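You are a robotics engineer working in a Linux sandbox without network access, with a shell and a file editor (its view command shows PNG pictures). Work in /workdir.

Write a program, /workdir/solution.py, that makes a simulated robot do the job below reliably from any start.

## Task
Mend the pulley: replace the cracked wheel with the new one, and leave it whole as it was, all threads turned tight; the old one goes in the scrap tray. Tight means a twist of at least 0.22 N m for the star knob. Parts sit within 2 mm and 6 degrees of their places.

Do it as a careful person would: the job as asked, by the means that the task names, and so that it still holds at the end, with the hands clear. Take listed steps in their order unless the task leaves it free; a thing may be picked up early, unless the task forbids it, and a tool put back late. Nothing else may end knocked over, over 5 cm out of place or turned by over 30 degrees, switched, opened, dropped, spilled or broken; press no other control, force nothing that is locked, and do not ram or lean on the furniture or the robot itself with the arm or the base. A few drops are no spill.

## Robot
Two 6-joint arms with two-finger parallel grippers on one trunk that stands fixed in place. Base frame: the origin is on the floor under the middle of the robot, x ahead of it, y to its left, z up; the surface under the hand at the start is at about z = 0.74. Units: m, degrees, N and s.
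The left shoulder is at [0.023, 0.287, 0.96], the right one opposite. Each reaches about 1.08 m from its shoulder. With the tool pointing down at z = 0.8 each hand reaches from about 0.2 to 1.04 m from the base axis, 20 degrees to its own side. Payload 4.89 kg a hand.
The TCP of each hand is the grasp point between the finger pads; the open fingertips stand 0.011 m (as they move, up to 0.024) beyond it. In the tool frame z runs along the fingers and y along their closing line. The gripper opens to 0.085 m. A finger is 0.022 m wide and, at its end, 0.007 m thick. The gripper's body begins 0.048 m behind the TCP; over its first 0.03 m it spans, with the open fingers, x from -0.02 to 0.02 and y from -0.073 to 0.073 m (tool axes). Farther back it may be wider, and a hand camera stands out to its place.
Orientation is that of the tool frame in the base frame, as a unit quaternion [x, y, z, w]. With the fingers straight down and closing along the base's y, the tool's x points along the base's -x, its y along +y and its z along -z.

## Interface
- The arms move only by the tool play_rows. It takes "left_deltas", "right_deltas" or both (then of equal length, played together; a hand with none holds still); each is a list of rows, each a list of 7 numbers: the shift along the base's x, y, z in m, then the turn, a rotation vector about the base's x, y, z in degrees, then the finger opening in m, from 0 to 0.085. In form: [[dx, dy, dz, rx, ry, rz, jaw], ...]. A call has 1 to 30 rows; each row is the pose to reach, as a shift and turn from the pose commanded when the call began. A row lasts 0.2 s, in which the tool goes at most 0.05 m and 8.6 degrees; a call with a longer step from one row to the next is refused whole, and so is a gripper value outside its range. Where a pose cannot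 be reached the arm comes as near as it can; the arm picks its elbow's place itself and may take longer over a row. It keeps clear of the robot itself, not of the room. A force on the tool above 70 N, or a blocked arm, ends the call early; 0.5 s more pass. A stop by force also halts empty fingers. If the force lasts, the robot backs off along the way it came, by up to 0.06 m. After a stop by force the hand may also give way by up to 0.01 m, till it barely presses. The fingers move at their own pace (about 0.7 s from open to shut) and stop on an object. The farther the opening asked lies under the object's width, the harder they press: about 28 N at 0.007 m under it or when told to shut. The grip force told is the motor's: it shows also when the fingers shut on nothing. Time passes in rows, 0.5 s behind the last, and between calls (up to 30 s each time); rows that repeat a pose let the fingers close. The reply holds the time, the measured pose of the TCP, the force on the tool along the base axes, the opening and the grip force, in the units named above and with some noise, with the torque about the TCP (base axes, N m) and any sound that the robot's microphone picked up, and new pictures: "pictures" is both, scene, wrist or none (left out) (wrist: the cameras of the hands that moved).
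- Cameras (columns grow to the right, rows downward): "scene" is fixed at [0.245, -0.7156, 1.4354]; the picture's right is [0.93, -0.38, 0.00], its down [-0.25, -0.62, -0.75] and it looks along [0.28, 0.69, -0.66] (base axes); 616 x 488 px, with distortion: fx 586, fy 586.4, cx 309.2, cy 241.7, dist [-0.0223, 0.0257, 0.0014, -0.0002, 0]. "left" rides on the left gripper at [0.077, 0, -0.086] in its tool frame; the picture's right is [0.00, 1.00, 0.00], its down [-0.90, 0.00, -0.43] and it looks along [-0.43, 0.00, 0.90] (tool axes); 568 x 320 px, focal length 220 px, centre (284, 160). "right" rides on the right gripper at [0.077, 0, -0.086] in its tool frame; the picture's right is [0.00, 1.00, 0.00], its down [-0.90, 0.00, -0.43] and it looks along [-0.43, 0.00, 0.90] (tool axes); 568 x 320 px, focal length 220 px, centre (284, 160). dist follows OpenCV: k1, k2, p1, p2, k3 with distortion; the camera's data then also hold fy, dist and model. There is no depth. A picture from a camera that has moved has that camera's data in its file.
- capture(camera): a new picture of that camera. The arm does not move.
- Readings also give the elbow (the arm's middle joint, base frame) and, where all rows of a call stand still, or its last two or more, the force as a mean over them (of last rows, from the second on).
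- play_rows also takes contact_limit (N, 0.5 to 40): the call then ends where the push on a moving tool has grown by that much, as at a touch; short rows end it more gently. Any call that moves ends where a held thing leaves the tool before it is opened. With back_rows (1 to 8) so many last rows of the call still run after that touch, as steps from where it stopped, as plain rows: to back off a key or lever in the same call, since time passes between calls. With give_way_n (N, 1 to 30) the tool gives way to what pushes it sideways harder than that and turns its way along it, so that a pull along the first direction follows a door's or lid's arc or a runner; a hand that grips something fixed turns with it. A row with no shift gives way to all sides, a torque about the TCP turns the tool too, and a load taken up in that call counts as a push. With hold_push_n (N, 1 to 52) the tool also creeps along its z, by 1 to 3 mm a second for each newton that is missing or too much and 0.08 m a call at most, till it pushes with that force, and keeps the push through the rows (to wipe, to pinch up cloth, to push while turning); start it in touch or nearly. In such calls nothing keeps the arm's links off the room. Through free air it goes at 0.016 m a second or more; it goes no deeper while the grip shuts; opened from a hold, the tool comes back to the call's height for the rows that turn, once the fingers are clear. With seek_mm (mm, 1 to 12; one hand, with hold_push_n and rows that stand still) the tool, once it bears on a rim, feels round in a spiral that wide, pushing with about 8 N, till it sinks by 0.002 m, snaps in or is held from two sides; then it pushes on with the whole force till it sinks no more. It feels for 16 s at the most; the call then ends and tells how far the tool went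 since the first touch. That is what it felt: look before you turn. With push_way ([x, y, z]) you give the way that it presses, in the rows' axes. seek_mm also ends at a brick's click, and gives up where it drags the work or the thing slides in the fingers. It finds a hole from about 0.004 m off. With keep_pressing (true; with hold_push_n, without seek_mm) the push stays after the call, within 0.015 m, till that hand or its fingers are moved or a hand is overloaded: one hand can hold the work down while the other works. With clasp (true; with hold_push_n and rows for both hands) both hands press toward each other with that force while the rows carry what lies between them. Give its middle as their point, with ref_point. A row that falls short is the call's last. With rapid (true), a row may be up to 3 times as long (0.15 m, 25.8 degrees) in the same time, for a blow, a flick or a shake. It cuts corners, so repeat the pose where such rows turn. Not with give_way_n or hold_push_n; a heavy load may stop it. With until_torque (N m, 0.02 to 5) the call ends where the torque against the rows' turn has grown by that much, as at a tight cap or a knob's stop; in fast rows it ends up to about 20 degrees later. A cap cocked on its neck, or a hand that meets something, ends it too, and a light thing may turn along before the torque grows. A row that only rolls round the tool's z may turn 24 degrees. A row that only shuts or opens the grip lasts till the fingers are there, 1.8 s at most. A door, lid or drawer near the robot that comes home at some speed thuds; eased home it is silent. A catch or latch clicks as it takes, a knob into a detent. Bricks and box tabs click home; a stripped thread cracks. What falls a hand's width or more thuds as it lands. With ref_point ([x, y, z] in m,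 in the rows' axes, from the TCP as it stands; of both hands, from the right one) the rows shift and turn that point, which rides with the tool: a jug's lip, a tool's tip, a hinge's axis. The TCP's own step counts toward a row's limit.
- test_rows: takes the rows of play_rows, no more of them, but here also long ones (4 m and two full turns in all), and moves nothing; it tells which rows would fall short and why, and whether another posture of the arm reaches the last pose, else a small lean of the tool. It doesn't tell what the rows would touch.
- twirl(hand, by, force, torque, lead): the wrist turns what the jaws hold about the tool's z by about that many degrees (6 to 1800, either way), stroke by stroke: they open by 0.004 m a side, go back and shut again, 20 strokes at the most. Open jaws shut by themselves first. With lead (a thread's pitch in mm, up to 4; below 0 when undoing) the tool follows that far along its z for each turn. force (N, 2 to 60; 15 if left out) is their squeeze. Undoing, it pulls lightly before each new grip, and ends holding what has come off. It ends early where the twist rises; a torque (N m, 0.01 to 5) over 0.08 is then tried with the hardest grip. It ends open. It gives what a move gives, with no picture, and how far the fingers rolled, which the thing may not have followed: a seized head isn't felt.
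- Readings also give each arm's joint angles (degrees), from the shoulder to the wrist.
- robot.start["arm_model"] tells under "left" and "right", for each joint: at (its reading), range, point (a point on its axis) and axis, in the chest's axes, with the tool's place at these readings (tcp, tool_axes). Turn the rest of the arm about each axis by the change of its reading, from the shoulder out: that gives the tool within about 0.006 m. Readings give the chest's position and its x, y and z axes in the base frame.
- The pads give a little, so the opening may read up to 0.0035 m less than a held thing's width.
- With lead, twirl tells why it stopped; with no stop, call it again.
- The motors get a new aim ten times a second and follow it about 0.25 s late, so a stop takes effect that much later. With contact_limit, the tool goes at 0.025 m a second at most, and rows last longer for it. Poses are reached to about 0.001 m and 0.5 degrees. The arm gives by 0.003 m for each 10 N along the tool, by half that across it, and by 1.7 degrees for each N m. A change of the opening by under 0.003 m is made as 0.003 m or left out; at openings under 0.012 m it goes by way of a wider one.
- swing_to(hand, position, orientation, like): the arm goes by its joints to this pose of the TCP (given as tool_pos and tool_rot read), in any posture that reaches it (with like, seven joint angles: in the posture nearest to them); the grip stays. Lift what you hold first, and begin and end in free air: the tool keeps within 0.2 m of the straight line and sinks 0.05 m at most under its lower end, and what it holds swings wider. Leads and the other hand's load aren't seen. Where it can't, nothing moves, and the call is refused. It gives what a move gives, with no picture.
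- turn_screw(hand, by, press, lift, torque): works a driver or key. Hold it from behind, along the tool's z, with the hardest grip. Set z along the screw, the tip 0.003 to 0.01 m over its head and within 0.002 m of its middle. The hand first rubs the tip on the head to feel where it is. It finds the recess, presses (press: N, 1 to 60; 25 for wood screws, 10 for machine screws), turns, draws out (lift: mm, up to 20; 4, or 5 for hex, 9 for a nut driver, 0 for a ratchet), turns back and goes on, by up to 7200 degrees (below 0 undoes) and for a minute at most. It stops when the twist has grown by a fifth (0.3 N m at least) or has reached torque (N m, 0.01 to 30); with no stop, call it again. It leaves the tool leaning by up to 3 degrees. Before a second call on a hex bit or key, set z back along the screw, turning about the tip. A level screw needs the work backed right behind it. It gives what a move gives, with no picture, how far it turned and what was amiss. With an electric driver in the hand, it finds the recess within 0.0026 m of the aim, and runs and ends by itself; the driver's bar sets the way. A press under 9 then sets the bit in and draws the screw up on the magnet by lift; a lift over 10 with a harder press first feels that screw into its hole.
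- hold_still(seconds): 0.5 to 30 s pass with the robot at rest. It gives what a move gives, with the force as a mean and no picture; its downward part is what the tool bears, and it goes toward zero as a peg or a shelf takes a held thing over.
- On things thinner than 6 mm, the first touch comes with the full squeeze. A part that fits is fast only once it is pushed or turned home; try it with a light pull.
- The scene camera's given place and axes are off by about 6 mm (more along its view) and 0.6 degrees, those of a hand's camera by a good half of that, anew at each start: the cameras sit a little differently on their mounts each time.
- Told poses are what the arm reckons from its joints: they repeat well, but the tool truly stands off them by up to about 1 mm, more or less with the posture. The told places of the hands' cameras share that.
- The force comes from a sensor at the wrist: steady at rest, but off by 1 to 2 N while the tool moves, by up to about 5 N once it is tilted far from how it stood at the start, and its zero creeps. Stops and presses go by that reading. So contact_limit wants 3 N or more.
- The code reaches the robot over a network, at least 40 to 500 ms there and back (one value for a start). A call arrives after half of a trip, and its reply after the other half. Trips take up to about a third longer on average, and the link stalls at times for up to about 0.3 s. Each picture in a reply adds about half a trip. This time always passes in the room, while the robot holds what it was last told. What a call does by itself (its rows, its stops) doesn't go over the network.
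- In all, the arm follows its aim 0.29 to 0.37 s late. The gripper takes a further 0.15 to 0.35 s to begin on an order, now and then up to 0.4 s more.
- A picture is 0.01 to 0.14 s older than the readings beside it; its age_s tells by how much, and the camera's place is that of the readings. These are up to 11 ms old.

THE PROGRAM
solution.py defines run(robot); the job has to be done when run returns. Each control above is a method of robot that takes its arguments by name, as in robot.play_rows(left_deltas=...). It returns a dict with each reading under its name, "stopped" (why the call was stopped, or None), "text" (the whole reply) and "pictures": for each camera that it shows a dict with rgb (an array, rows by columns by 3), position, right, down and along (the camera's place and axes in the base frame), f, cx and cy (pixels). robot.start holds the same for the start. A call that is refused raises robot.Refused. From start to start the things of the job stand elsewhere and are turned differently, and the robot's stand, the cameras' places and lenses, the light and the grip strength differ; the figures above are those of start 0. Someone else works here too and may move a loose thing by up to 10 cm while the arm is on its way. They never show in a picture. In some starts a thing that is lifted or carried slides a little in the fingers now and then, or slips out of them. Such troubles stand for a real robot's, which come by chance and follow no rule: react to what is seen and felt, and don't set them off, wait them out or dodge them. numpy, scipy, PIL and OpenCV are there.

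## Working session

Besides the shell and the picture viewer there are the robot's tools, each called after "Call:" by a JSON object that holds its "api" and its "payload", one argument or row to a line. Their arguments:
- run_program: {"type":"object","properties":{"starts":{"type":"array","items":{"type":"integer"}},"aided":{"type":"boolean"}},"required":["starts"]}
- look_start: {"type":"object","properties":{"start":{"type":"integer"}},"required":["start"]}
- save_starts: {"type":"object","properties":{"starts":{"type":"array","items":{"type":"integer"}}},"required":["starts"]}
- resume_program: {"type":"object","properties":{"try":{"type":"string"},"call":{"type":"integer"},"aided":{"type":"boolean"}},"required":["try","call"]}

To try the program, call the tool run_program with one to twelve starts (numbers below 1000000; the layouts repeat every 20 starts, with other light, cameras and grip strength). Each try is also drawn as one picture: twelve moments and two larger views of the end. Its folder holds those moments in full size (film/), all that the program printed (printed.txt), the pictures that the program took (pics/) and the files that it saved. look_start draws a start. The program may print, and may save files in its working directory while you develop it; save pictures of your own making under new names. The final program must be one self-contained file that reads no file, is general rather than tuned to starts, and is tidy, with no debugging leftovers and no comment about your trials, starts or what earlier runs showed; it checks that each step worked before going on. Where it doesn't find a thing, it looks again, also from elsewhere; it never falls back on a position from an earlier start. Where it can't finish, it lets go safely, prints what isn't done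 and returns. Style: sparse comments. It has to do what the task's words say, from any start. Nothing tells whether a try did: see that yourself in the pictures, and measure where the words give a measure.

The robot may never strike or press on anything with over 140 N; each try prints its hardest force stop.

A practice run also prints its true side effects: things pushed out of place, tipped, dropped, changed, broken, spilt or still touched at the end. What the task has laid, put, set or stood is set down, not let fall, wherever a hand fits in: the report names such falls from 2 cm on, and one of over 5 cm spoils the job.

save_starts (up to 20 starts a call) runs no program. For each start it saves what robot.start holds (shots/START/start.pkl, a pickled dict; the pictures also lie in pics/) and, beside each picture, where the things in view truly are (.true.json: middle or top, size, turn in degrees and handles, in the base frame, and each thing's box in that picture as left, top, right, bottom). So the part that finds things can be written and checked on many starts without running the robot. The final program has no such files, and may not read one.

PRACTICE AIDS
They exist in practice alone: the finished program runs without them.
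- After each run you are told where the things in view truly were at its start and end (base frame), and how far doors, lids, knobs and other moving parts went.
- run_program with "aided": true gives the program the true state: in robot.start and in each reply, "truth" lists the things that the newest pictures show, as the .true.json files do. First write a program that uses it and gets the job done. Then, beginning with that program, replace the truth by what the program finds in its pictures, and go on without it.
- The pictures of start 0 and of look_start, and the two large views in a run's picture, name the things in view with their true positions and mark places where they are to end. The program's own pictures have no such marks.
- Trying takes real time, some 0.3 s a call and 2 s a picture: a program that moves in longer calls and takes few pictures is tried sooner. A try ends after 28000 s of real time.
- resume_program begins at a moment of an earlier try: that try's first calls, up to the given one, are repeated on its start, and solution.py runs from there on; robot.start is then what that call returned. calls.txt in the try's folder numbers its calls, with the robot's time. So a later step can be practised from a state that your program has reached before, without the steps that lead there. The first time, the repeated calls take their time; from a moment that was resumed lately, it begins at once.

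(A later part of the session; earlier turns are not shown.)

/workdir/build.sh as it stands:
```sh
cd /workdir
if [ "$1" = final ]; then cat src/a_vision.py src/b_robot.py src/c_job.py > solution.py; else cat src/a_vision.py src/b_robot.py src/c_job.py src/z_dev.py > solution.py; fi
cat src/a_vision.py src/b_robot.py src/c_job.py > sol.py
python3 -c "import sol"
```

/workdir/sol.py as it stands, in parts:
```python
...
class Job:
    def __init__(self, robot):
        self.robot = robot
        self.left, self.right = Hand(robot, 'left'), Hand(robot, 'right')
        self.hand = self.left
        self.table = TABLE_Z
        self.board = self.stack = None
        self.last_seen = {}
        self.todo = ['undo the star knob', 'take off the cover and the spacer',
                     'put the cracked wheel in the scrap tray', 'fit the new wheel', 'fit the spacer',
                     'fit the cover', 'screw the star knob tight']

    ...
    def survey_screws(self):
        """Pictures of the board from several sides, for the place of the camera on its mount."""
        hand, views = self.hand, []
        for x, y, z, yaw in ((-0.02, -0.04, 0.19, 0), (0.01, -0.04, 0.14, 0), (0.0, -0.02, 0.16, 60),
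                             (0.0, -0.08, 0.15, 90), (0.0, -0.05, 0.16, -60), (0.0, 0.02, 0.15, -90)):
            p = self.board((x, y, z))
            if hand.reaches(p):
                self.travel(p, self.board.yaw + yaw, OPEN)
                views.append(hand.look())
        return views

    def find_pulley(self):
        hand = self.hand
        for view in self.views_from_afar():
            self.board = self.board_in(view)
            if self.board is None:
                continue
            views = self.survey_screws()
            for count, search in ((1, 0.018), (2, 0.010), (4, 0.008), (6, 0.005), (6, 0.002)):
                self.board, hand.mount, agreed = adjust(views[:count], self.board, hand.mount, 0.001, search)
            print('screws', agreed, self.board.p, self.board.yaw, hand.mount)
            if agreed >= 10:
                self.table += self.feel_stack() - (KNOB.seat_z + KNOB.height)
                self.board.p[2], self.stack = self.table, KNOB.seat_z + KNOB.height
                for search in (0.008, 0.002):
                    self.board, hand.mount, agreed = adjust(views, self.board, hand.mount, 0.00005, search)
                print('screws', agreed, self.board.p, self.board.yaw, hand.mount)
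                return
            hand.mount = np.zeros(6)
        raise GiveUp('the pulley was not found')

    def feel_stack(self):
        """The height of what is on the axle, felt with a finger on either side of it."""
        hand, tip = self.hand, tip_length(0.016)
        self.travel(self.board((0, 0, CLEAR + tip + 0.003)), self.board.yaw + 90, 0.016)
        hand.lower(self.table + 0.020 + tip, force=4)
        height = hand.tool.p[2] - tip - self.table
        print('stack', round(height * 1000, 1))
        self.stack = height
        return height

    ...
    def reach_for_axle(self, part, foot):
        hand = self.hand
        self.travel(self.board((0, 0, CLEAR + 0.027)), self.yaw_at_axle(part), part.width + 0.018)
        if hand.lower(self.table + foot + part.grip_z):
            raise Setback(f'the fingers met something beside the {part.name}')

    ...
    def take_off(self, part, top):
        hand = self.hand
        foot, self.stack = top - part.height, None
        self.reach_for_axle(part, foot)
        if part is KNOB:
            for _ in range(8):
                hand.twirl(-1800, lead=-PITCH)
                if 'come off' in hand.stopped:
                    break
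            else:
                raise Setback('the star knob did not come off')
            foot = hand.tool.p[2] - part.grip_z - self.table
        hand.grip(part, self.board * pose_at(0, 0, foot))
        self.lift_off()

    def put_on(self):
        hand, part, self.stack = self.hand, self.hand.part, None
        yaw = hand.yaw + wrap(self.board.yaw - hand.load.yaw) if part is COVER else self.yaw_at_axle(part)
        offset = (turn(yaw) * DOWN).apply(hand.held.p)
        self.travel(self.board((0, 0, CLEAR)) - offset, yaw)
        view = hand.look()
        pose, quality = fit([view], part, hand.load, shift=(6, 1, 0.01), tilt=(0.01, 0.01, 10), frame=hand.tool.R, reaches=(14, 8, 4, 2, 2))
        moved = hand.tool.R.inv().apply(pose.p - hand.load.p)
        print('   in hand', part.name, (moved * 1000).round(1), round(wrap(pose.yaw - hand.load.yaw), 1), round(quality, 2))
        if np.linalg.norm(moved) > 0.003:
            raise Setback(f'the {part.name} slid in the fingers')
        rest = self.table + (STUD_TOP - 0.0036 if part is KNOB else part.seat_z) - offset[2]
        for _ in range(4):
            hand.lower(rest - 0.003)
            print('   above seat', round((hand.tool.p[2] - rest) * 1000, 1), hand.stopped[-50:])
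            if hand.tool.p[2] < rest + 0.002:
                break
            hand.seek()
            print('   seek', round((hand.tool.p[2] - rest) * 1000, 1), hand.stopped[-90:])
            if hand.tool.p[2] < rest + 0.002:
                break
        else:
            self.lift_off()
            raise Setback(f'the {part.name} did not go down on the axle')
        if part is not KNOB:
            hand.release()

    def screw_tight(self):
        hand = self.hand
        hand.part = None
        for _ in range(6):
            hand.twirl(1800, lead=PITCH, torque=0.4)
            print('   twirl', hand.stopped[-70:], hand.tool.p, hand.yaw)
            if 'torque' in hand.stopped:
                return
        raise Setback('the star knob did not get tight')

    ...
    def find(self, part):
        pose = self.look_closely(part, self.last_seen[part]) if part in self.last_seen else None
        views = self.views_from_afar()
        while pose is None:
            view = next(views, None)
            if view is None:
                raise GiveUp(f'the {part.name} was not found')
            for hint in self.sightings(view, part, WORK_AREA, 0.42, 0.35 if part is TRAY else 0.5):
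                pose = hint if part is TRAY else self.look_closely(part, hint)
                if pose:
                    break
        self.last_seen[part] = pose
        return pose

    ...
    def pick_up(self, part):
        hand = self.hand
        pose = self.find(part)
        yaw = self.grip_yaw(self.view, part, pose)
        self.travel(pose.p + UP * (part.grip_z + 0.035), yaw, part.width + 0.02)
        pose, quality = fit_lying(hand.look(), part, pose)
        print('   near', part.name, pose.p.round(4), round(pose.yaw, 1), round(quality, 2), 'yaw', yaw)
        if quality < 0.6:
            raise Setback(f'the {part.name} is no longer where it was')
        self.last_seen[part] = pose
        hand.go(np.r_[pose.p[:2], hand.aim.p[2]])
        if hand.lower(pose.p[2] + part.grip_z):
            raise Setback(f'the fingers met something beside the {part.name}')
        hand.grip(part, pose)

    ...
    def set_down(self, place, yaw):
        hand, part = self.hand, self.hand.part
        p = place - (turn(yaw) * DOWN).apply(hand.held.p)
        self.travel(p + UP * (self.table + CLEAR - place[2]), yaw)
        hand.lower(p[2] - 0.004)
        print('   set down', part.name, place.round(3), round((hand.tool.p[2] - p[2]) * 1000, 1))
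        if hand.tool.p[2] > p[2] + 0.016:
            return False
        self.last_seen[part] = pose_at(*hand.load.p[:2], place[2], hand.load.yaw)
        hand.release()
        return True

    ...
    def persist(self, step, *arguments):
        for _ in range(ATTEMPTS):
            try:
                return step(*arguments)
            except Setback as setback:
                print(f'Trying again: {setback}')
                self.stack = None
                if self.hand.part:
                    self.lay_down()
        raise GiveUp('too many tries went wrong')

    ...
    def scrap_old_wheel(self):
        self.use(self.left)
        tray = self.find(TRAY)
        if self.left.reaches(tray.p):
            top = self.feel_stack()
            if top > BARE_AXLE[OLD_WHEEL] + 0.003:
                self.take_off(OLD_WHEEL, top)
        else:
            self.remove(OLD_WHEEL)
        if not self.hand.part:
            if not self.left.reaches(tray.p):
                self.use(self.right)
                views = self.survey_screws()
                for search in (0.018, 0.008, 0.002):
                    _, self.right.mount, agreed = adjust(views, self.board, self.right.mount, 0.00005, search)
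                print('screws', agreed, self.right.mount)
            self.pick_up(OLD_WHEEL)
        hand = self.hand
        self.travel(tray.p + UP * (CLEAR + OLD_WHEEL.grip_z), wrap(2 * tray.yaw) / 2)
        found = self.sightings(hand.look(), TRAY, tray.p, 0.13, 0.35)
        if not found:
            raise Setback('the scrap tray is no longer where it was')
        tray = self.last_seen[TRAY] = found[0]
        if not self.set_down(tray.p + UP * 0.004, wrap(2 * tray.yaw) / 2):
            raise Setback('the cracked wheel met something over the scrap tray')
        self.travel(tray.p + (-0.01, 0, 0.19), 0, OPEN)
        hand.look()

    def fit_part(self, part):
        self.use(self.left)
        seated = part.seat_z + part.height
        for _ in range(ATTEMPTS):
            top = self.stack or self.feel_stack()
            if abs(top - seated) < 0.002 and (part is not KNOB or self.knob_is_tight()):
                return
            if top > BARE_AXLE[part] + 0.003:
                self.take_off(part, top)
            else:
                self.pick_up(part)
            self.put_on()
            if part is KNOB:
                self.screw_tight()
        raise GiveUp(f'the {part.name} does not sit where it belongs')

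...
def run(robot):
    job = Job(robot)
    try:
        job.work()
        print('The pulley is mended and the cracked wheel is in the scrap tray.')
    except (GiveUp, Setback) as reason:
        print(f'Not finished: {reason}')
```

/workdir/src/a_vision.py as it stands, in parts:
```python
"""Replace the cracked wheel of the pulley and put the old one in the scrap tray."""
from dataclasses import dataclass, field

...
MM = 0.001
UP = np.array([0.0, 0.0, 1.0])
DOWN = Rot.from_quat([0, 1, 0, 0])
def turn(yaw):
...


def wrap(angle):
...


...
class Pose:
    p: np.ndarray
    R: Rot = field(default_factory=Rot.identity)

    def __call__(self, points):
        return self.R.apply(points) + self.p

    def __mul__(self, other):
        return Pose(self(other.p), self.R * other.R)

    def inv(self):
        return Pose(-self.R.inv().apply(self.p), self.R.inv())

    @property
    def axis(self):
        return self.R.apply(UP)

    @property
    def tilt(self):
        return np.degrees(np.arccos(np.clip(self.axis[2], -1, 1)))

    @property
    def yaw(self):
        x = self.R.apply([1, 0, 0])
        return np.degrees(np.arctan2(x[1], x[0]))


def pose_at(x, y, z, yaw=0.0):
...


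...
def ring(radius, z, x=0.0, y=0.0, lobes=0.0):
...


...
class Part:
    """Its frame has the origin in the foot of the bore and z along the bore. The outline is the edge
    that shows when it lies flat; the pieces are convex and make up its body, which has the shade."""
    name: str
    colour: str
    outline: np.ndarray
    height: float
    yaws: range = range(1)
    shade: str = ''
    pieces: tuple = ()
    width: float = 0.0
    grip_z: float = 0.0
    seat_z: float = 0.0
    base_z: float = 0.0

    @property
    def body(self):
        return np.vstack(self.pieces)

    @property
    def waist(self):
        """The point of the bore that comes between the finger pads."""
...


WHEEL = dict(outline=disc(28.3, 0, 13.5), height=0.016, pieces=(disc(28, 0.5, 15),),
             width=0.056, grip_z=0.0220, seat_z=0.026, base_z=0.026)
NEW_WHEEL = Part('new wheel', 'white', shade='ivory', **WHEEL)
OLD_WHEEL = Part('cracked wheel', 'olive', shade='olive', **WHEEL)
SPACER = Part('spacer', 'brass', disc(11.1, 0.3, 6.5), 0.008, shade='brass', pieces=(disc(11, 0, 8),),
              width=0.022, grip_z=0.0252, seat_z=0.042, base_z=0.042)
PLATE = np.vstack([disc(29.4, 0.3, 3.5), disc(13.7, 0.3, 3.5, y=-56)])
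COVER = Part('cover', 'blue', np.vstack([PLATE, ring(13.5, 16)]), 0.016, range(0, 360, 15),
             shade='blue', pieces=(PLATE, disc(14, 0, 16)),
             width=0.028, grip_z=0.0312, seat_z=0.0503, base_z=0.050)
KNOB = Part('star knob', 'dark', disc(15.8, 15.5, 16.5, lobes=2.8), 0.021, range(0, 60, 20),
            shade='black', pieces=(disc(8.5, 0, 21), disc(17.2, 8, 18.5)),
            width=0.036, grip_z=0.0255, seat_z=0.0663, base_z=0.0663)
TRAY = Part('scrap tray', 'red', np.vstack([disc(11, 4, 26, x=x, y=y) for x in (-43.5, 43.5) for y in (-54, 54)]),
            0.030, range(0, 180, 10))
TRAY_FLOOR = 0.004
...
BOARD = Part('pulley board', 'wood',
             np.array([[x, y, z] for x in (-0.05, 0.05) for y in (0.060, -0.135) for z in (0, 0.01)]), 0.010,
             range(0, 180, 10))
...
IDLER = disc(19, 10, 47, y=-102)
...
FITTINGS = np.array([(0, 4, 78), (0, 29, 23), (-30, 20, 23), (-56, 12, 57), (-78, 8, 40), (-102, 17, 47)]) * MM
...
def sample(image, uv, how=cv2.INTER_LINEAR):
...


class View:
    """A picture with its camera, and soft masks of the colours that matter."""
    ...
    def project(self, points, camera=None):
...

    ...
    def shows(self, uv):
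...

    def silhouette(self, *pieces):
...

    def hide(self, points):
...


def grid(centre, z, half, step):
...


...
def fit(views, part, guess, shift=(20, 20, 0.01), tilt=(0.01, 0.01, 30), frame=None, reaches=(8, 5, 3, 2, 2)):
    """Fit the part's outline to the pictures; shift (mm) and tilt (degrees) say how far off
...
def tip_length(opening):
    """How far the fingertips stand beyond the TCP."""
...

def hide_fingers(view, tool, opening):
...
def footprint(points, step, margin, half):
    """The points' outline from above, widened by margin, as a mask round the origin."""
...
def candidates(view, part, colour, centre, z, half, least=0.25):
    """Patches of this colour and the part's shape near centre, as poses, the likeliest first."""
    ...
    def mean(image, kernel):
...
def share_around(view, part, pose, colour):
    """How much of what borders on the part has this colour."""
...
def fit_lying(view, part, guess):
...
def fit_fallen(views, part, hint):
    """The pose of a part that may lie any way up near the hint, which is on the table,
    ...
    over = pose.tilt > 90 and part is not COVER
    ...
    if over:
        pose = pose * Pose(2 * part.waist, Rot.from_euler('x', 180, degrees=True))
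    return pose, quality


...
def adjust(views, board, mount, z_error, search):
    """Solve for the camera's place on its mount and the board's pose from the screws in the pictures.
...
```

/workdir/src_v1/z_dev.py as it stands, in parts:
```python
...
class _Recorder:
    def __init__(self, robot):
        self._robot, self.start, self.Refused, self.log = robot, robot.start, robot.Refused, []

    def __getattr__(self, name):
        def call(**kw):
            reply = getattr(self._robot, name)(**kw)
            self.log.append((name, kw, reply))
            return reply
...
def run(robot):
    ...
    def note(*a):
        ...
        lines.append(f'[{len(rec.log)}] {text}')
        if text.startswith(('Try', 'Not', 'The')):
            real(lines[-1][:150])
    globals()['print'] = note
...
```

```bash
cd /workdir && python3 - <<'E'
s=open('src/a_vision.py').read()
s=s.replace('''    width: float = 0.0
    grip_z: float = 0.0
    seat_z: float = 0.0
    base_z: float = 0.0
''','''    width: float = 0.0
    waist_z: float = 0.0
    grip_z: float = 0.0
    seat_z: float = 0.0
''')
a=s.index("    @property\n    def waist"); b=s.index("WHEEL = dict")
s=s[:a].rstrip('\n')+'\n\n\n'+s[b:]
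s=s.replace("width=0.056, grip_z=0.0220, seat_z=0.026, base_z=0.026","width=0.056, waist_z=0.008, grip_z=0.0220, seat_z=0.026")
s=s.replace("width=0.022, grip_z=0.0252, seat_z=0.042, base_z=0.042","width=0.022, waist_z=0.004, grip_z=0.0252, seat_z=0.042")
s=s.replace("width=0.028, grip_z=0.0312, seat_z=0.0503, base_z=0.050","width=0.028, waist_z=0.010, grip_z=0.0312, seat_z=0.0503")
s=s.replace("width=0.036, grip_z=0.0255, seat_z=0.0663, base_z=0.0663","width=0.036, waist_z=0.0133, grip_z=0.0255, seat_z=0.0663")
s=s.replace("Pose(2 * part.waist, ","Pose(2 * part.waist_z * UP, ")
open('src/a_vision.py','w').write(s)
E
cat > src/b_robot.py <<'E'


# --------------------------------------------------------------------- hands

OPEN = 0.085
WRIST_HEIGHT = 0.242
SHOULDER_OFFSET = 0.11
ARM_LENGTH = 0.805


class GiveUp(Exception):
    pass


class Setback(Exception):
    """A step went wrong in a way that another go may mend."""


class Astray(Setback):
    """A part has to be looked for round this place and put right."""

    def __init__(self, words, part, place):
        super().__init__(words)
        self.part, self.place = part, place


def pointing(yaw, pitch=0.0):
    """At yaw 0 the fingers close along y and the camera is on the near side; pitch raises the camera."""
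    return Rot.from_euler('ZY', (yaw, pitch), degrees=True) * DOWN


class Hand:
    def __init__(self, robot, side):
        self.robot, self.side = robot, side
        self.sign = 1 if side == 'left' else -1
        start = robot.start
        self.shoulder = (np.array(start['chest position'])
                         + np.array(start['arm_model'][side]['point'][0]) @ np.array(start['chest axes']))
        self.mount = np.zeros(6)
        self.part = self.held = self.width = None
        self.read(start)
        self.aim_where_it_is(self.yaw_by_joints())
        self.jaw = min(self.opening, OPEN)

    def read(self, reply):
        self.tool = Pose(np.array(reply[self.side + '_tool_pos']), Rot.from_quat(reply[self.side + '_tool_rot']))
        self.opening = reply[self.side + '_opening']
        self.joints = reply[self.side + '_joint angles']
        self.stopped = reply.get('stopped') or ''

    def yaw_by_joints(self):
        return self.sign * (self.joints[6] - self.joints[0])

    def aim_where_it_is(self, rough_yaw):
        yaw, self.pitch, _ = (self.tool.R * DOWN.inv()).as_euler('ZYX', degrees=True)
        self.aim, self.yaw = self.tool, rough_yaw + wrap(yaw - rough_yaw)

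    def within_reach(self, p):
        """The nearest place at p's height that the tool gets to, pointing down."""
        way = (p - self.shoulder) * (1, 1, 0)
        rise = p[2] + WRIST_HEIGHT - self.shoulder[2]
        farthest = SHOULDER_OFFSET + np.sqrt(ARM_LENGTH ** 2 - rise ** 2)
        distance = np.linalg.norm(way)
        return p + way * (np.clip(distance, 0.28, farthest) / distance - 1)

    def reaches(self, p):
        return np.allclose(self.within_reach(p), p)

    def play(self, rows, **options):
        rows = [[*map(float, row), float(self.jaw)] for row in rows]
        try:
            self.read(self.robot.play_rows(**{self.side + '_deltas': rows}, **options))
        except self.robot.Refused as refusal:
            raise Setback(f'a move was refused: {refusal}') from None

    def move(self, p=None, yaw=None, pitch=None, jaw=None, step=0.045, spin=8.0, **options):
        """Go straight to the pose; gives False where something stopped the hand."""
        start = np.r_[self.aim.p, self.yaw, self.pitch]
        goal = np.r_[self.aim.p if p is None else p, self.yaw if yaw is None else yaw,
                     self.pitch if pitch is None else pitch]
        self.jaw = self.jaw if jaw is None else min(jaw, OPEN)
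        count = max(np.linalg.norm((goal - start)[:3]) / step, np.linalg.norm((goal - start)[3:]) / spin, 1)
        way = np.linspace(start, goal, int(np.ceil(count)) + 1)[1:]
        for first in range(0, len(way), 20):
            leg = way[first:first + 20]
            self.play([[*(at[:3] - self.aim.p), *(pointing(*at[3:]) * self.aim.R.inv()).as_rotvec(degrees=True)]
                       for at in (*leg, leg[-1])], **options)
            self.yaw, self.pitch = leg[-1, 3:]
            self.aim = Pose(leg[-1, :3], pointing(self.yaw, self.pitch))
            if self.stopped or np.linalg.norm(self.tool.p - self.aim.p) > 0.0012:
                self.aim_where_it_is(self.yaw)
            self.check_grip()
            if self.stopped:
                return False
        return True

    def go(self, p, yaw=None, pitch=None, jaw=None):
        """Move through free air, and check that the hand got there."""
        for _ in range(3):
            if not self.move(p, yaw, pitch, jaw, step=0.02 if self.part else 0.045):
                raise Setback(f'the {self.side} hand was stopped: {self.stopped}')
            if np.linalg.norm(self.tool.p - p) < 0.0012:
                return
        if np.linalg.norm(self.tool.p - p) > 0.004:
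            raise Setback(f'the {self.side} hand fell short of its goal')

    def at_height(self, z):
        return np.r_[self.aim.p[:2], z]

    def ease_to(self, z, force=5):
        """Go gently down or up to z; gives False where the hand met something on the way."""
        return self.move(self.at_height(z), step=0.005, contact_limit=force)

    def seek(self):
        self.play([[0] * 6] * 3, hold_push_n=6, seek_mm=3)
        self.aim_where_it_is(self.yaw)
        self.check_grip()

    def twirl(self, by, **options):
        self.part = None
        try:
            self.read(self.robot.twirl(hand=self.side, by=by, force=15, **options))
        except self.robot.Refused as refusal:
            raise Setback(f'turning was refused: {refusal}') from None
        self.aim_where_it_is(self.yaw_by_joints())
        self.jaw = min(self.opening, OPEN)

    def grip(self, part, pose, width, tolerance=0.004):
        before = max(self.jaw, width + 0.014)
        self.move(jaw=0)
        if abs(self.opening - width) > tolerance:
            self.move(jaw=before)
            raise Setback(f'the fingers missed the {part.name}')
        self.part, self.held, self.width = part, self.tool.inv() * pose, self.opening
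        self.held.p[1] -= self.held(UP * part.waist_z)[1]

    def check_grip(self):
        if self.part and ('left the tool' in self.stopped or self.opening < self.width - 0.008):
            slip = Astray(f'the {self.part.name} slipped out of the fingers', self.part, self.load.p)
            self.release()
            raise slip

    def release(self):
        self.part = None
        self.move(jaw=self.width + 0.014)

    @property
    def load(self):
        return self.tool * self.held

    def hang(self):
        """How far the fingers and what they hold reach below the TCP."""
        return max(0.024, self.tool.p[2] - self.load(self.part.body)[:, 2].min()) if self.part else 0.024

    def look(self):
        view = View(self.robot.capture(camera=self.side)['pictures'][self.side], self.mount)
        hide_fingers(view, self.tool, self.opening)
        return view
E
cat > src/c_job.py <<'E'


# ----------------------------------------------------------------------- job

TABLE_Z = 0.74
WORK_AREA = np.array([0.68, 0.03])
ATTEMPTS = 8
CLEAR = 0.097
THREAD_PITCH = 1.25
THREAD_START = 0.074
TIGHT = 0.30


class Job:
    def __init__(self, robot):
        self.left, self.right = Hand(robot, 'left'), Hand(robot, 'right')
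        self.hand = self.left
        self.table = TABLE_Z
        self.board = self.stack = self.yard = None
        self.last_seen = {}
        self.random = np.random.default_rng(0)
        self.steps = [
            ('find the pulley', self.find_pulley),
            *((f'take off the {part.name}', self.remove, part) for part in (KNOB, COVER, SPACER)),
            ('put the cracked wheel in the scrap tray', self.scrap_old_wheel),
            *((f'fit the {part.name}', self.fit_part, part) for part in (NEW_WHEEL, SPACER, COVER, KNOB)),
            ('tighten the star knob', self.tighten)]

    # -- getting about

    def travel(self, p, yaw, pitch=0, jaw=None):
        """Go there at a height that clears the pulley, and keep back from the leaflet behind it."""
        hand = self.hand
        clear = self.table + CLEAR + hand.hang()
        start = hand.aim.p
        first, second = max(start[2], clear), max(p[2], clear)
        x = min(start[0], p[0])
        if self.board and abs(p[1] - start[1]) > 0.2:
            x = min(x, self.board.p[0] - (0.1 if abs(second - first) > 0.1 else 0))
        if first > start[2] + 0.003:
            hand.go(hand.at_height(first))
        if x < start[0] - 0.03:
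            hand.go((x, start[1], first))
        if x < p[0] - 0.03:
            hand.go((x, p[1], second), yaw, pitch, jaw)
        hand.go((p[0], p[1], second), yaw, pitch, jaw)
        if second > p[2] + 0.001:
            hand.go(p)

    def look_from(self, p, height, yaw=0):
        p = np.r_[p[:2], self.table + height]
        if self.board:
            p[0] = min(p[0], self.board.p[0] + 0.04)
        self.travel(self.hand.within_reach(p), yaw, jaw=OPEN)
        return self.hand.look()

    def views_from_afar(self):
        for p in ((0.62, 0.05), (0.68, -0.12), (0.68, 0.28), (0.45, 0.25), (0.45, -0.2), (0.78, 0.08)):
            yield self.look_from(p, 0.32)

    def stand_aside(self):
        self.travel(np.array([0.55, 0.56 * self.hand.sign, self.table + 0.50]), 0)

    def use(self, hand):
        if hand is not self.hand:
            self.stand_aside()
            self.hand = hand
        if not hand.mount.any():
            views = self.survey_screws()
            for search in (0.018, 0.008, 0.002):
                _, hand.mount, agreed = adjust(views, self.board, hand.mount, 0.00005, search)
            print('screws', agreed, hand.mount)

    def hand_for(self, p):
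        over = np.r_[p[:2], self.table + CLEAR + 0.035]
        return min((self.left, self.right), key=lambda hand: np.linalg.norm(hand.within_reach(over) - over).round(4))

    # -- the pulley

    def board_in(self, view):
        best, best_score = None, 0.25
        for guess in candidates(view, BOARD, 'wood', WORK_AREA, self.table, 0.45):
            pose, quality = fit_lying(view, BOARD, guess)
            if quality < 0.45 or share_around(view, BOARD, pose, 'table') < 0.7:
                continue
            for way in (pose, pose * pose_at(0, -0.075, 0, 180)):
                cover = view.silhouette((way * pose_at(0, 0, COVER.seat_z))(PLATE)) * (1 - view.hidden)
                score = (cover * view.mask['blue']).sum() / max(cover.sum(), 1)
                if score > best_score:
                    best, best_score = way, score
        return best

    def survey_screws(self):
        """Pictures of the board from several sides, for the place of the camera on its mount."""
        return [self.look_from(self.board((x, y, 0)), height, self.board.yaw + yaw)
                for x, y, height, yaw in ((-0.02, -0.04, 0.19, 0), (0.01, -0.04, 0.14, 0), (0, -0.02, 0.16, 60),
                                          (0, -0.08, 0.15, 90), (0, -0.05, 0.16, -60), (0, 0.02, 0.15, -90))]

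    def find_pulley(self):
        self.hand = self.right
        self.stand_aside()
        self.hand = hand = self.left
        self.board, hand.mount = None, np.zeros(6)
        for view in self.views_from_afar():
            self.board = self.board_in(view)
            if self.board is None:
                continue
            views = self.survey_screws()
            for count, search in ((1, 0.018), (2, 0.010), (4, 0.008), (6, 0.005), (6, 0.002)):
                self.board, hand.mount, agreed = adjust(views[:count], self.board, hand.mount, 0.001, search)
            print('screws', agreed, self.board.p, self.board.yaw, hand.mount)
            if agreed >= 10:
                self.table += self.feel_stack() - (KNOB.seat_z + KNOB.height)
                self.board.p[2], self.stack = self.table, KNOB.seat_z + KNOB.height
                for search in (0.008, 0.002):
                    self.board, hand.mount, agreed = adjust(views, self.board, hand.mount, 0.00005, search)
                print('screws', agreed, self.board.p, self.board.yaw, hand.mount)
                return
            self.board, hand.mount = None, np.zeros(6)
        raise GiveUp('the pulley was not found')

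    def feel_stack(self):
        """The height of what is on the axle, felt with a finger on either side of it."""
        if self.stack is None:
            self.use(self.left)
            hand, tip = self.hand, tip_length(0.016)
            self.travel(self.board((0, 0, CLEAR + tip + 0.003)), self.board.yaw + 90, jaw=0.016)
            hand.ease_to(self.table + 0.020 + tip, force=4)
            self.stack = hand.tool.p[2] - tip - self.table
            print('stack', round(self.stack * 1000, 1))
        return self.stack

    def is_on_axle(self, part):
        return self.feel_stack() > part.seat_z + 0.003

    def is_seated(self, part):
        if abs(self.feel_stack() - part.seat_z - part.height) > 0.002:
            return False
        if part is COVER:
            seat = self.board * pose_at(0, 0, COVER.seat_z)
            pose, quality = fit_lying(self.look_from(self.board((0, -0.02, 0)), 0.15, self.board.yaw), COVER, seat)
            print('   cover', ((pose.p - seat.p) * 1000).round(1), round(wrap(pose.yaw - seat.yaw), 1), round(quality, 2))
            return quality > 0.5 and abs(wrap(pose.yaw - seat.yaw)) < 5
        return True

    def yaw_at_axle(self, part):
        return self.board.yaw + (90 if part in (OLD_WHEEL, NEW_WHEEL) else 0)

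    def reach_for_axle(self, part, foot):
        self.travel(self.board((0, 0, CLEAR + 0.027)), self.yaw_at_axle(part), jaw=part.width + 0.018)
        if not self.hand.ease_to(self.table + foot + part.grip_z):
            raise Setback(f'the fingers met something beside the {part.name}')

    def lift_off(self):
        hand, part = self.hand, self.hand.part
        if not hand.ease_to(self.table + CLEAR + hand.hang(), force=12):
            hand.release()
            raise Setback(f'the {part.name} stuck')

    def take_off(self, part):
        hand = self.hand
        foot, self.stack = self.feel_stack() - part.height, None
        self.reach_for_axle(part, foot)
        if part is KNOB:
            for _ in range(8):
                hand.twirl(-1800, lead=-THREAD_PITCH)
                if 'come off' in hand.stopped:
                    break
            else:
                raise Setback('the star knob did not come off')
            foot = hand.tool.p[2] - part.grip_z - self.table
        hand.grip(part, self.board * pose_at(0, 0, foot), part.width)
        self.lift_off()

    def check_load(self):
        hand, part = self.hand, self.hand.part
        pose, quality = fit([hand.look()], part, hand.load, shift=(6, 1, 0.01), tilt=(0.01, 0.01, 10),
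                            frame=hand.tool.R, reaches=(14, 8, 4, 2, 2))
        print('   in hand', part.name, (hand.tool.R.inv().apply(pose.p - hand.load.p) * 1000).round(1), round(wrap(pose.yaw - hand.load.yaw), 1), round(quality, 2), round((hand.opening - hand.width) * 1000, 1))
        if part is not KNOB and np.linalg.norm(pose.p - hand.load.p) > 0.003:
            raise Setback(f'the {part.name} slid in the fingers')

    def put_on(self):
        hand, part, self.stack = self.hand, self.hand.part, None
        yaw = hand.yaw + wrap(self.board.yaw - hand.load.yaw) if part is COVER else self.yaw_at_axle(part)
        offset = pointing(yaw).apply(hand.held.p)
        self.travel(self.board((0, 0, CLEAR)) - offset, yaw)
        self.check_load()
        rest = self.table + (THREAD_START if part is KNOB else part.seat_z) - offset[2]
        for _ in range(3):
            hand.ease_to(rest - 0.003)
            print('   above seat', round((hand.tool.p[2] - rest) * 1000, 1), hand.stopped[-50:])
            if hand.tool.p[2] > rest + 0.002:
                hand.seek()
                print('   seek', round((hand.tool.p[2] - rest) * 1000, 1), hand.stopped[-90:])
            if hand.tool.p[2] < rest + 0.002:
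                return self.screw_down() if part is KNOB else hand.release()
        self.lift_off()
        raise Setback(f'the {part.name} did not go down on the axle')

    def screw_down(self):
        for _ in range(6):
            self.hand.twirl(1800, lead=THREAD_PITCH, torque=0.4)
            print('   twirl', self.hand.stopped[-70:], self.hand.tool.p, self.hand.yaw)
            if 'torque' in self.hand.stopped:
                return
        raise Setback('the star knob did not get tight')

    # -- loose things

    def sightings(self, view, part, centre, half, least, ground='table'):
        """Where the part is seen lying flat on that ground, the best first."""
        found = []
        for guess in candidates(view, part, part.colour, centre, centre[2], half):
            pose, quality = fit_lying(view, part, guess)
            around = share_around(view, part, pose, ground)
            print('   see', part.name, pose.p.round(4), round(pose.yaw), round(quality, 2), round(around, 2))
            if quality >= least and around > 0.55:
                found.append((quality + around, pose))
        return [pose for _, pose in sorted(found, key=lambda entry: -entry[0])]

    def look_closely(self, part, p):
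        self.view = self.look_from(p - (0.01, 0, 0), 0.19 if part is TRAY else 0.13)
        found = self.sightings(self.view, part, np.r_[p[:2], self.table], 0.13, 0.4 if part is TRAY else 0.6)
        return found[0] if found else None

    def hints(self, part):
        if part in self.last_seen:
            yield self.last_seen[part].p
        for view in self.views_from_afar():
            for pose in self.sightings(view, part, np.r_[WORK_AREA, self.table], 0.42, 0.35 if part is TRAY else 0.5):
                yield pose.p

    def find(self, part):
        for hint in self.hints(part):
            if pose := self.look_closely(part, hint):
                self.last_seen[part] = pose
                return pose
        if part is TRAY:
            raise GiveUp('the scrap tray was not found')
        raise Astray(f'the {part.name} is not lying flat on the table', part, self.last_seen.get(part, self.board).p)

    def obstacle_heights(self, points):
        x, y, _ = self.board.inv()(points).T
        heights = np.where((np.abs(x) < 0.052) & (np.abs(y + 0.0375) < 0.1), BOARD.height, 0)
        for at, radius, top in (*FITTINGS, (0, 0.029, self.stack or 0)):
            heights = np.maximum(heights, top * (np.hypot(x, y - at) < radius + 0.002))
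        if TRAY in self.last_seen:
            x, y, _ = self.last_seen[TRAY].inv()(points).T
            wall = np.abs(np.maximum(np.abs(x) - 0.053, np.abs(y) - 0.063)) < 0.004
            heights = np.maximum(heights, TRAY.height * wall)
        return heights

    def grip_yaw(self, part, pose, width):
        """The way of closing that suits how the part lies and leaves the fingers the most room."""
        if part is COVER:
            return wrap(2 * pose.yaw) / 2 if pose.tilt < 90 else wrap(pose.yaw + 180)
        waist = pose(UP * part.waist_z)
        fingers = np.array([[x, side * (width / 2 + y), np.interp(y, (0.020, 0.026, 0.045), (0, 0.035, 0.055))]
                            for x in np.linspace(-0.013, 0.013, 7) for y in np.arange(0.006, 0.046, 0.004)
                            for side in (-1, 1)])

        def crowding(yaw):
            points = waist + turn(yaw).apply(fingers) - UP * min(part.waist_z - 0.002, 0.007)
            uv = self.view.project(points[fingers[:, 2] < 0.03] * (1, 1, 0) + UP * self.table)[None]
            clutter = 1 - sample(self.view.mask['table'] + self.view.mask[part.shade], uv).clip(0, 1).mean()
            blocked = np.mean(self.obstacle_heights(points) > points[:, 2] - self.table)
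            askew = abs(turn(yaw).apply((0, 1, 0)) @ pose.axis)
            return clutter + 10 * blocked + 2 * askew + abs(yaw) / 2000 + 0.02 * self.random.random()

        return min(range(-90, 91, 10), key=crowding)

    def pick_up(self, part):
        hand = self.hand
        pose = self.find(part)
        if self.hand_for(pose.p) is not hand and not hand.reaches(pose.p + UP * (CLEAR + 0.035)):
            raise Astray(f'the {part.name} lies out of reach', part, pose.p)
        self.travel(pose.p + UP * (part.grip_z + 0.035), self.grip_yaw(part, pose, part.width), jaw=part.width + 0.02)
        pose, quality = fit_lying(hand.look(), part, pose)
        print('   near', part.name, pose.p.round(4), round(pose.yaw, 1), round(quality, 2), 'yaw', hand.yaw)
        if quality < 0.6:
            raise Setback(f'the {part.name} is no longer where it was')
        self.last_seen[part] = pose
        hand.go(np.r_[pose.p[:2], hand.aim.p[2]])
        if not hand.ease_to(pose.p[2] + part.grip_z):
            raise Setback(f'the fingers met something beside the {part.name}')
        hand.grip(part, pose, part.width)

    def free_place(self, room, wish, height):
        """The place nearest to wish, in front of the pulley, where the table is clear for this outline."""
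        hand, step = self.hand, 0.004
        yaw = self.yaw_for_laying()
        shape = footprint(room, step, 0.012, 0.18)
        for back in (-0.025, 0.055, 0.135):
            self.travel(hand.within_reach(np.r_[wish[0] - back, wish[1], self.table + height]), yaw)
            view = hand.look()
            places = grid(wish, self.table, 0.32, step)
            uv = view.project(places)
            taken = (sample(view.mask['table'], uv) < 0.5) | ~view.shows(uv)
            fits = cv2.filter2D(taken.astype(np.float32), -1, shape, borderType=cv2.BORDER_REPLICATE) < 2.5
            places = places[fits & (places[..., 0] < self.board.p[0] - 0.07)]
            for place in sorted(places, key=lambda p: np.linalg.norm((p - wish)[:2])):
                if hand.reaches(place + UP * (CLEAR + 0.035)):
                    return place
        raise GiveUp('there is no room on the table')

    def yaw_for_laying(self):
        hand = self.hand
        return hand.yaw + wrap(self.board.yaw - hand.load.yaw) if hand.part is COVER and hand.load.tilt < 30 else 0

    def choose_place(self, part):
        room = turn(self.board.yaw).apply(np.r_[part.outline, ring(part.width / 2 / MM + 16, 0)])
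        wish = self.board.p + (-0.115, {KNOB: -0.08, COVER: 0.04, SPACER: 0.11}.get(part, -0.15), 0)
        return self.free_place(room, wish, 0.14)

    def set_down(self, place, yaw, pitch=0):
        """Lower the held part till it rests at that place, and let go."""
        hand, part = self.hand, self.hand.part
        load = Pose(np.zeros(3), pointing(yaw, pitch)) * hand.held
        p = place - np.r_[load.p[:2], load(part.body)[:, 2].min()]
        self.travel(p + UP * (self.table + CLEAR - place[2]), yaw, pitch)
        hand.ease_to(p[2] - 0.012)
        print('   set down', part.name, place.round(3), round((hand.tool.p[2] - p[2]) * 1000, 1))
        if hand.tool.p[2] > p[2] + 0.016:
            raise Setback(f'the {part.name} met something on its way down')
        self.last_seen[part] = pose_at(*hand.load.p[:2], place[2], hand.load.yaw)
        hand.release()

    # -- parts that fell

    def fallen_hints(self, part, place):
        views = chain((self.look_from(place, height) for height in (0.17, 0.26)), self.views_from_afar())
        for view in views:
            view.hide(self.board(IDLER))
            for pose in candidates(view, part, part.shade, place, self.table, 0.40, least=0.12)[:3]:
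                if pose.p[0] < self.board.p[0] + 0.06 or share_around(view, part, pose, 'table') > 0.5:
                    yield pose.p

    def search(self, part, place):
        tried = []
        for hint in self.fallen_hints(part, place):
            for _ in range(2):
                if any(np.linalg.norm(hint - other) < 0.015 for other in tried):
                    break
                tried.append(hint)
                views = [self.look_from(hint, 0.15, yaw) for yaw in (75, -75, 0)]
                for view in views:
                    view.hide(self.board(IDLER))
                self.view = views[-1]
                pose, quality = fit_fallen(views, part, hint)
                print('   fallen', part.name, hint.round(3), pose(UP * part.waist_z).round(4), pose.axis.round(2), round(pose.yaw), round(quality, 2))
                if quality > 0.55:
                    return pose
                hint = np.r_[pose.p[:2], self.table]
        raise GiveUp(f'the {part.name} was not found')

    def put_right(self, part, pose):
        """Take up a part that lies badly and set it down on the open table, turned toward upright."""
        width = 0.059 if part is COVER and pose.tilt > 90 else part.width
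        waist = pose(UP * part.waist_z)
        yaw = self.grip_yaw(part, pose, width)
        self.use(self.hand_for(waist))
        hand, sideways = self.hand, 90 * self.hand.sign
        in_yard = self.yard is not None and np.linalg.norm((waist - self.yard)[:2]) < 0.04
        if in_yard and part is not COVER:
            yaw = sideways if pose.tilt > 160 else sideways + wrap(2 * (yaw - sideways)) / 2
        across, _, up = turn(yaw).inv().apply(pose.axis)
        righting = 180 if pose.tilt > 150 else -np.degrees(np.arctan2(across, up))
        first = np.clip(-righting, -35, 60) if in_yard and abs(yaw - sideways) < 30 else 0
        second = np.clip(first + righting, -35, 68)
        if not in_yard:
            room = np.array([[x, y, 0] for x in (-0.04, 0.04) for y in (-0.13, 0.13)])
            self.yard = self.free_place(room, self.board.p - (0.22, 0, 0), 0.26)
        print('   put right', round(yaw), round(righting), first, second, self.yard.round(3))

        along = pointing(yaw, first).apply(UP)
        p = waist - along * (tip_length(width) - 0.008)
        p[2] = max(p[2], self.table + 0.002 - along[2] * tip_length(width) + 0.011 * np.hypot(*along[:2]))
        self.travel(np.r_[p[:2], self.table + CLEAR + 0.027], yaw, first, width + 0.022)
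        if not hand.ease_to(p[2]) and hand.tool.p[2] > p[2] + 0.005:
            raise Setback(f'the fingers met something beside the {part.name}')
        hand.grip(part, pose, width, tolerance=0.008)
        self.stack = None
        self.lift_off()
        self.set_down(self.yard, sideways, second)

    def recover(self, part, place):
        """Make sure that the part is back on the axle or lies upright where the left hand gets at it."""
        over_axle = np.linalg.norm((place - self.board.p)[:2]) < 0.005
        rests = (part.seat_z, THREAD_START) if part is KNOB else (part.seat_z,)
        if over_axle and part is not COVER and any(abs(self.feel_stack() - part.height - z) < 0.002 for z in rests):
            return
        for _ in range(ATTEMPTS):
            pose = self.search(part, place)
            self.last_seen[part] = pose
            on_table = pose.tilt < 12 and pose.p[2] < self.table + 0.003
            if on_table and self.hand_for(pose.p) is self.left and self.look_closely(part, pose.p):
                return
            self.put_right(part, pose)
            place = self.last_seen[part].p
        raise GiveUp(f'the {part.name} could not be set upright')

    # -- the steps

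    def remove(self, part):
        if self.is_on_axle(part):
            place = self.choose_place(part)
            self.take_off(part)
            self.set_down(place, self.yaw_for_laying())

    def scrap_old_wheel(self):
        tray = self.find(TRAY)
        carrier = self.hand_for(tray.p)
        if carrier is self.left and self.is_on_axle(OLD_WHEEL):
            self.take_off(OLD_WHEEL)
        else:
            self.remove(OLD_WHEEL)
            self.use(carrier)
            tray = self.find(TRAY)
            self.pick_up(OLD_WHEEL)
        yaw = wrap(2 * tray.yaw) / 2
        self.travel(tray.p + UP * (CLEAR + OLD_WHEEL.grip_z), yaw)
        pose, quality = fit_lying(self.hand.look(), TRAY, tray)
        print('   tray', ((pose.p - tray.p) * 1000).round(1), round(wrap(pose.yaw - tray.yaw)), round(quality, 2))
        if quality < 0.3 or np.linalg.norm(pose.p - tray.p) > 0.008:
            raise Setback('the scrap tray is no longer where it was')
        self.set_down(tray.p + UP * TRAY_FLOOR, yaw)
        view = self.look_from(tray.p, 0.15)
        if not self.sightings(view, OLD_WHEEL, tray.p + UP * TRAY_FLOOR, 0.03, 0.6, ground='red'):
            raise Astray('the cracked wheel is not lying in the scrap tray', OLD_WHEEL, tray.p)

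    def fit_part(self, part):
        if not self.is_seated(part):
            self.remove(part)
            self.use(self.left)
            self.pick_up(part)
            self.put_on()
            if not self.is_seated(part):
                raise Setback(f'the {part.name} does not sit where it belongs')

    def tighten(self):
        hand = self.hand
        self.reach_for_axle(KNOB, KNOB.seat_z)
        hand.grip(KNOB, self.board * pose_at(0, 0, KNOB.seat_z), KNOB.width)
        hand.move(yaw=hand.yaw - 30, spin=1.5, until_torque=TIGHT)
        tight = 'torque' in hand.stopped
        print('   tight', hand.stopped, hand.yaw)
        hand.release()
        if not tight:
            self.screw_down()
            raise Setback('the star knob was not tight yet')

    def empty_hand(self):
        if self.hand.part:
            self.set_down(self.choose_place(self.hand.part), self.yaw_for_laying())

    def persist(self, step, *arguments):
        astray = None
        for _ in range(ATTEMPTS):
            try:
                self.empty_hand()
                if astray:
                    self.recover(astray.part, astray.place)
                    astray = None
                return step(*arguments)
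            except Setback as setback:
                print(f'Trying again: {setback}')
                self.stack = None
                if isinstance(setback, Astray):
                    astray = setback
        raise GiveUp('too many tries went wrong')

    def work(self):
        while self.steps:
            self.persist(*self.steps[0][1:])
            del self.steps[0]

    def stand_clear(self):
        for _ in range(3):
            try:
                self.empty_hand()
                return self.stand_aside()
            except (Setback, GiveUp):
                if self.hand.part:
                    self.hand.ease_to(self.table + self.hand.hang())
                    self.hand.release()


def run(robot):
    job = Job(robot)
    try:
        job.work()
        print('The pulley is mended and the cracked wheel is in the scrap tray.')
    except GiveUp as reason:
        print(f'Not finished, as {reason}. Still to do: ' + '; '.join(step[0] for step in job.steps) + '.')
    job.stand_clear()
E
sed -i 's/^from dataclasses import dataclass, field/from dataclasses import dataclass, field\nfrom itertools import chain/' src/a_vision.py
sh build.sh; python3 -m pyflakes sol.py 2>&1 | head
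```

```text
python3.13: No module named pyflakes
```

```bash
cd /workdir && python3 - <<'E'
s=open('src/c_job.py').read()
s=s.replace('''        if part is COVER:
            return wrap(2 * pose.yaw) / 2 if pose.tilt < 90 else wrap(pose.yaw + 180)
''','''        if part is COVER:
            yaw = pose.yaw - 90 * (pose.tilt > 90)
            return wrap(yaw) if pose.tilt > 90 and abs(wrap(yaw)) < 135 else wrap(2 * yaw) / 2
''')
s=s.replace('''        second = np.clip(first + righting, -35, 68)
''','''        second = np.clip(first + righting, -35, 68) if first or abs(righting) < 120 else 0
''')
open('src/c_job.py','w').write(s)
s=open('src/z_dev.py').read()
s=s.replace('''            reply = getattr(self._robot, name)(**kw)
''','''            key = next((k for k in kw if k.endswith('deltas')), None)
            if key and _DROPS and self.drops < _DROPS and kw[key][-1][6] == 0 and len(kw[key]) > 3 and len(kw) == 1 \\
                    and self.rng.random() < _RATE:
                self.drops += 1
                k = int(self.rng.integers(1, len(kw[key])))
                rows = kw[key][:k] + [kw[key][k - 1][:6] + [0.085]] * 2
                first = self._robot.play_rows(**{key: rows[:30]})
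                self.log.append((name, {key: rows}, first))
                reply = self._robot.play_rows(**{key: [[0] * 7] * 2})
                self.log.append((name, {key: [[0] * 7] * 2}, reply))
                print('Try drop')
                return dict(reply, stopped='the held thing left the tool')
            reply = getattr(self._robot, name)(**kw)
''')
s=s.replace('''robot.Refused, []
''','''robot.Refused, []
        self.drops, self.rng = 0, np.random.default_rng(int(robot.start['pictures']['left']['rgb'].sum()))
''')
s=s.replace("if text.startswith(('Try', 'Not', 'The')):","if text.startswith(('Not', 'The')) or text.startswith('Try') and not (_DROPS and ('slipped' in text or 'drop' in text)):")
s=s.replace("real(lines[-1][:150])","real(lines[-1][:120])")
open('src/z_dev.py','w').write(s)
E
cat > build.sh <<'E'
cd /workdir
cat src/a_vision.py src/b_robot.py src/c_job.py > sol.py
cp sol.py solution.py
if [ "$1" != final ]; then echo "_DROPS, _RATE = ${1:-0}, ${2:-0.2}" >> solution.py; cat src/z_dev.py >> solution.py; fi
python3 -c "import sol"
E
sh build.sh
python3 - <<'E'
import sys; sys.path.insert(0,'/workdir')
from sol import *
p=pose_at(0,0,0,30)*Pose(np.zeros(3),Rot.from_euler('x',180,degrees=True))
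n=p.R.apply((0,-1,0)); yaw=p.yaw-90
print(n, turn(yaw).apply((-1,0,0)))
E
```

```text
[-5.00000000e-01  8.66025404e-01 -1.22464680e-16] [-0.5        0.8660254  0.       ]
```

Call:
{"api": "run_program", "payload": {
  "starts": [5,6,14,18],
  "aided": true
}}

```text
start 5: the program ran to its end; ended at 831 s after 256 calls; force stops 0; side effects: none; picture: runs/019_start5/film.png
truly, at the start (base frame, m): new wheel middle [0.844, 0.174, 0.748], turned 17.0 degrees; pulley cover middle [0.786, 0.039, 0.798], turned -90.0 degrees; star knob middle [0.786, 0.06, 0.817], turned -90.0 degrees; cracked wheel middle [0.786, 0.06, 0.774], turned -90.0 degrees; scrap top [0.88, -0.219, 0.744], turned -110.0 degrees; scrap tray middle [0.88, -0.219, 0.755], turned -110.0 degrees
truly, at the end (base frame, m): new wheel middle [0.786, 0.059, 0.774], turned 98.0 degrees; pulley cover middle [0.786, 0.039, 0.798], turned -90.0 degrees; star knob middle [0.786, 0.06, 0.817], turned -100.0 degrees; cracked wheel middle [0.88, -0.22, 0.752], turned 161.0 degrees; scrap top [0.88, -0.219, 0.744], turned -110.0 degrees
[123] Trying again: the cracked wheel is no longer where it was
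[253] The pulley is mended and the cracked wheel is in the scrap tray.

start 6: the program ran to its end; ended at 820 s after 250 calls; force stops 0; side effects: none; picture: runs/019_start6/film.png
truly, at the start (base frame, m): new wheel middle [0.637, 0.357, 0.748], turned 135.0 degrees; pulley cover middle [0.786, 0.139, 0.798], turned -90.0 degrees; star knob middle [0.786, 0.16, 0.817], turned -90.0 degrees; cracked wheel middle [0.786, 0.16, 0.774], turned -90.0 degrees; scrap top [0.79, -0.119, 0.744], turned -74.0 degrees; scrap tray middle [0.79, -0.119, 0.755], turned -74.0 degrees
truly, at the end (base frame, m): new wheel middle [0.786, 0.16, 0.774], turned -145.0 degrees; pulley cover middle [0.786, 0.139, 0.798], turned -90.0 degrees; star knob middle [0.786, 0.16, 0.817], turned -109.0 degrees; cracked wheel middle [0.79, -0.119, 0.752], turned -163.0 degrees; scrap top [0.79, -0.119, 0.744], turned -74.0 degrees
[118] Trying again: the cracked wheel is no longer where it was
[247] The pulley is mended and the cracked wheel is in the scrap tray.

start 14: the program ran to its end; ended at 816 s after 234 calls; force stops 0; side effects: none; picture: runs/019_start14/film.png
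truly, at the start (base frame, m): new wheel middle [0.678, 0.338, 0.748], turned -140.0 degrees; pulley cover middle [0.786, 0.089, 0.798], turned -90.0 degrees; star knob middle [0.786, 0.11, 0.817], turned -90.0 degrees; cracked wheel middle [0.786, 0.11, 0.774], turned -90.0 degrees; scrap top [0.732, -0.196, 0.744], turned -67.0 degrees; scrap tray middle [0.732, -0.196, 0.755], turned -67.0 degrees
truly, at the end (base frame, m): new wheel middle [0.786, 0.109, 0.774], turned -51.0 degrees; pulley cover middle [0.786, 0.09, 0.798], turned -90.0 degrees; star knob middle [0.786, 0.11, 0.817], turned -121.0 degrees; cracked wheel middle [0.733, -0.196, 0.752], turned -177.0 degrees; scrap top [0.732, -0.196, 0.744], turned -67.0 degrees
[231] The pulley is mended and the cracked wheel is in the scrap tray.

start 18: the program ran to its end; ended at 886 s after 258 calls; force stops 0; side effects: none; picture: runs/019_start18/film.png
truly, at the start (base frame, m): new wheel middle [0.804, 0.105, 0.748], turned 67.0 degrees; pulley cover middle [0.786, -0.061, 0.798], turned -90.0 degrees; star knob middle [0.786, -0.04, 0.817], turned -90.0 degrees; cracked wheel middle [0.786, -0.04, 0.774], turned -90.0 degrees; scrap top [0.669, -0.299, 0.744], turned -92.0 degrees; scrap tray middle [0.669, -0.299, 0.755], turned -92.0 degrees
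truly, at the end (base frame, m): new wheel middle [0.786, -0.041, 0.774], turned 124.0 degrees; pulley cover middle [0.786, -0.061, 0.798], turned -90.0 degrees; star knob middle [0.786, -0.04, 0.817], turned -106.0 degrees; cracked wheel middle [0.671, -0.3, 0.752], turned 163.0 degrees; scrap top [0.669, -0.299, 0.744], turned -92.0 degrees
[158] Trying again: the new wheel slipped out of the fingers
[255] The pulley is mended and the cracked wheel is in the scrap tray.
```

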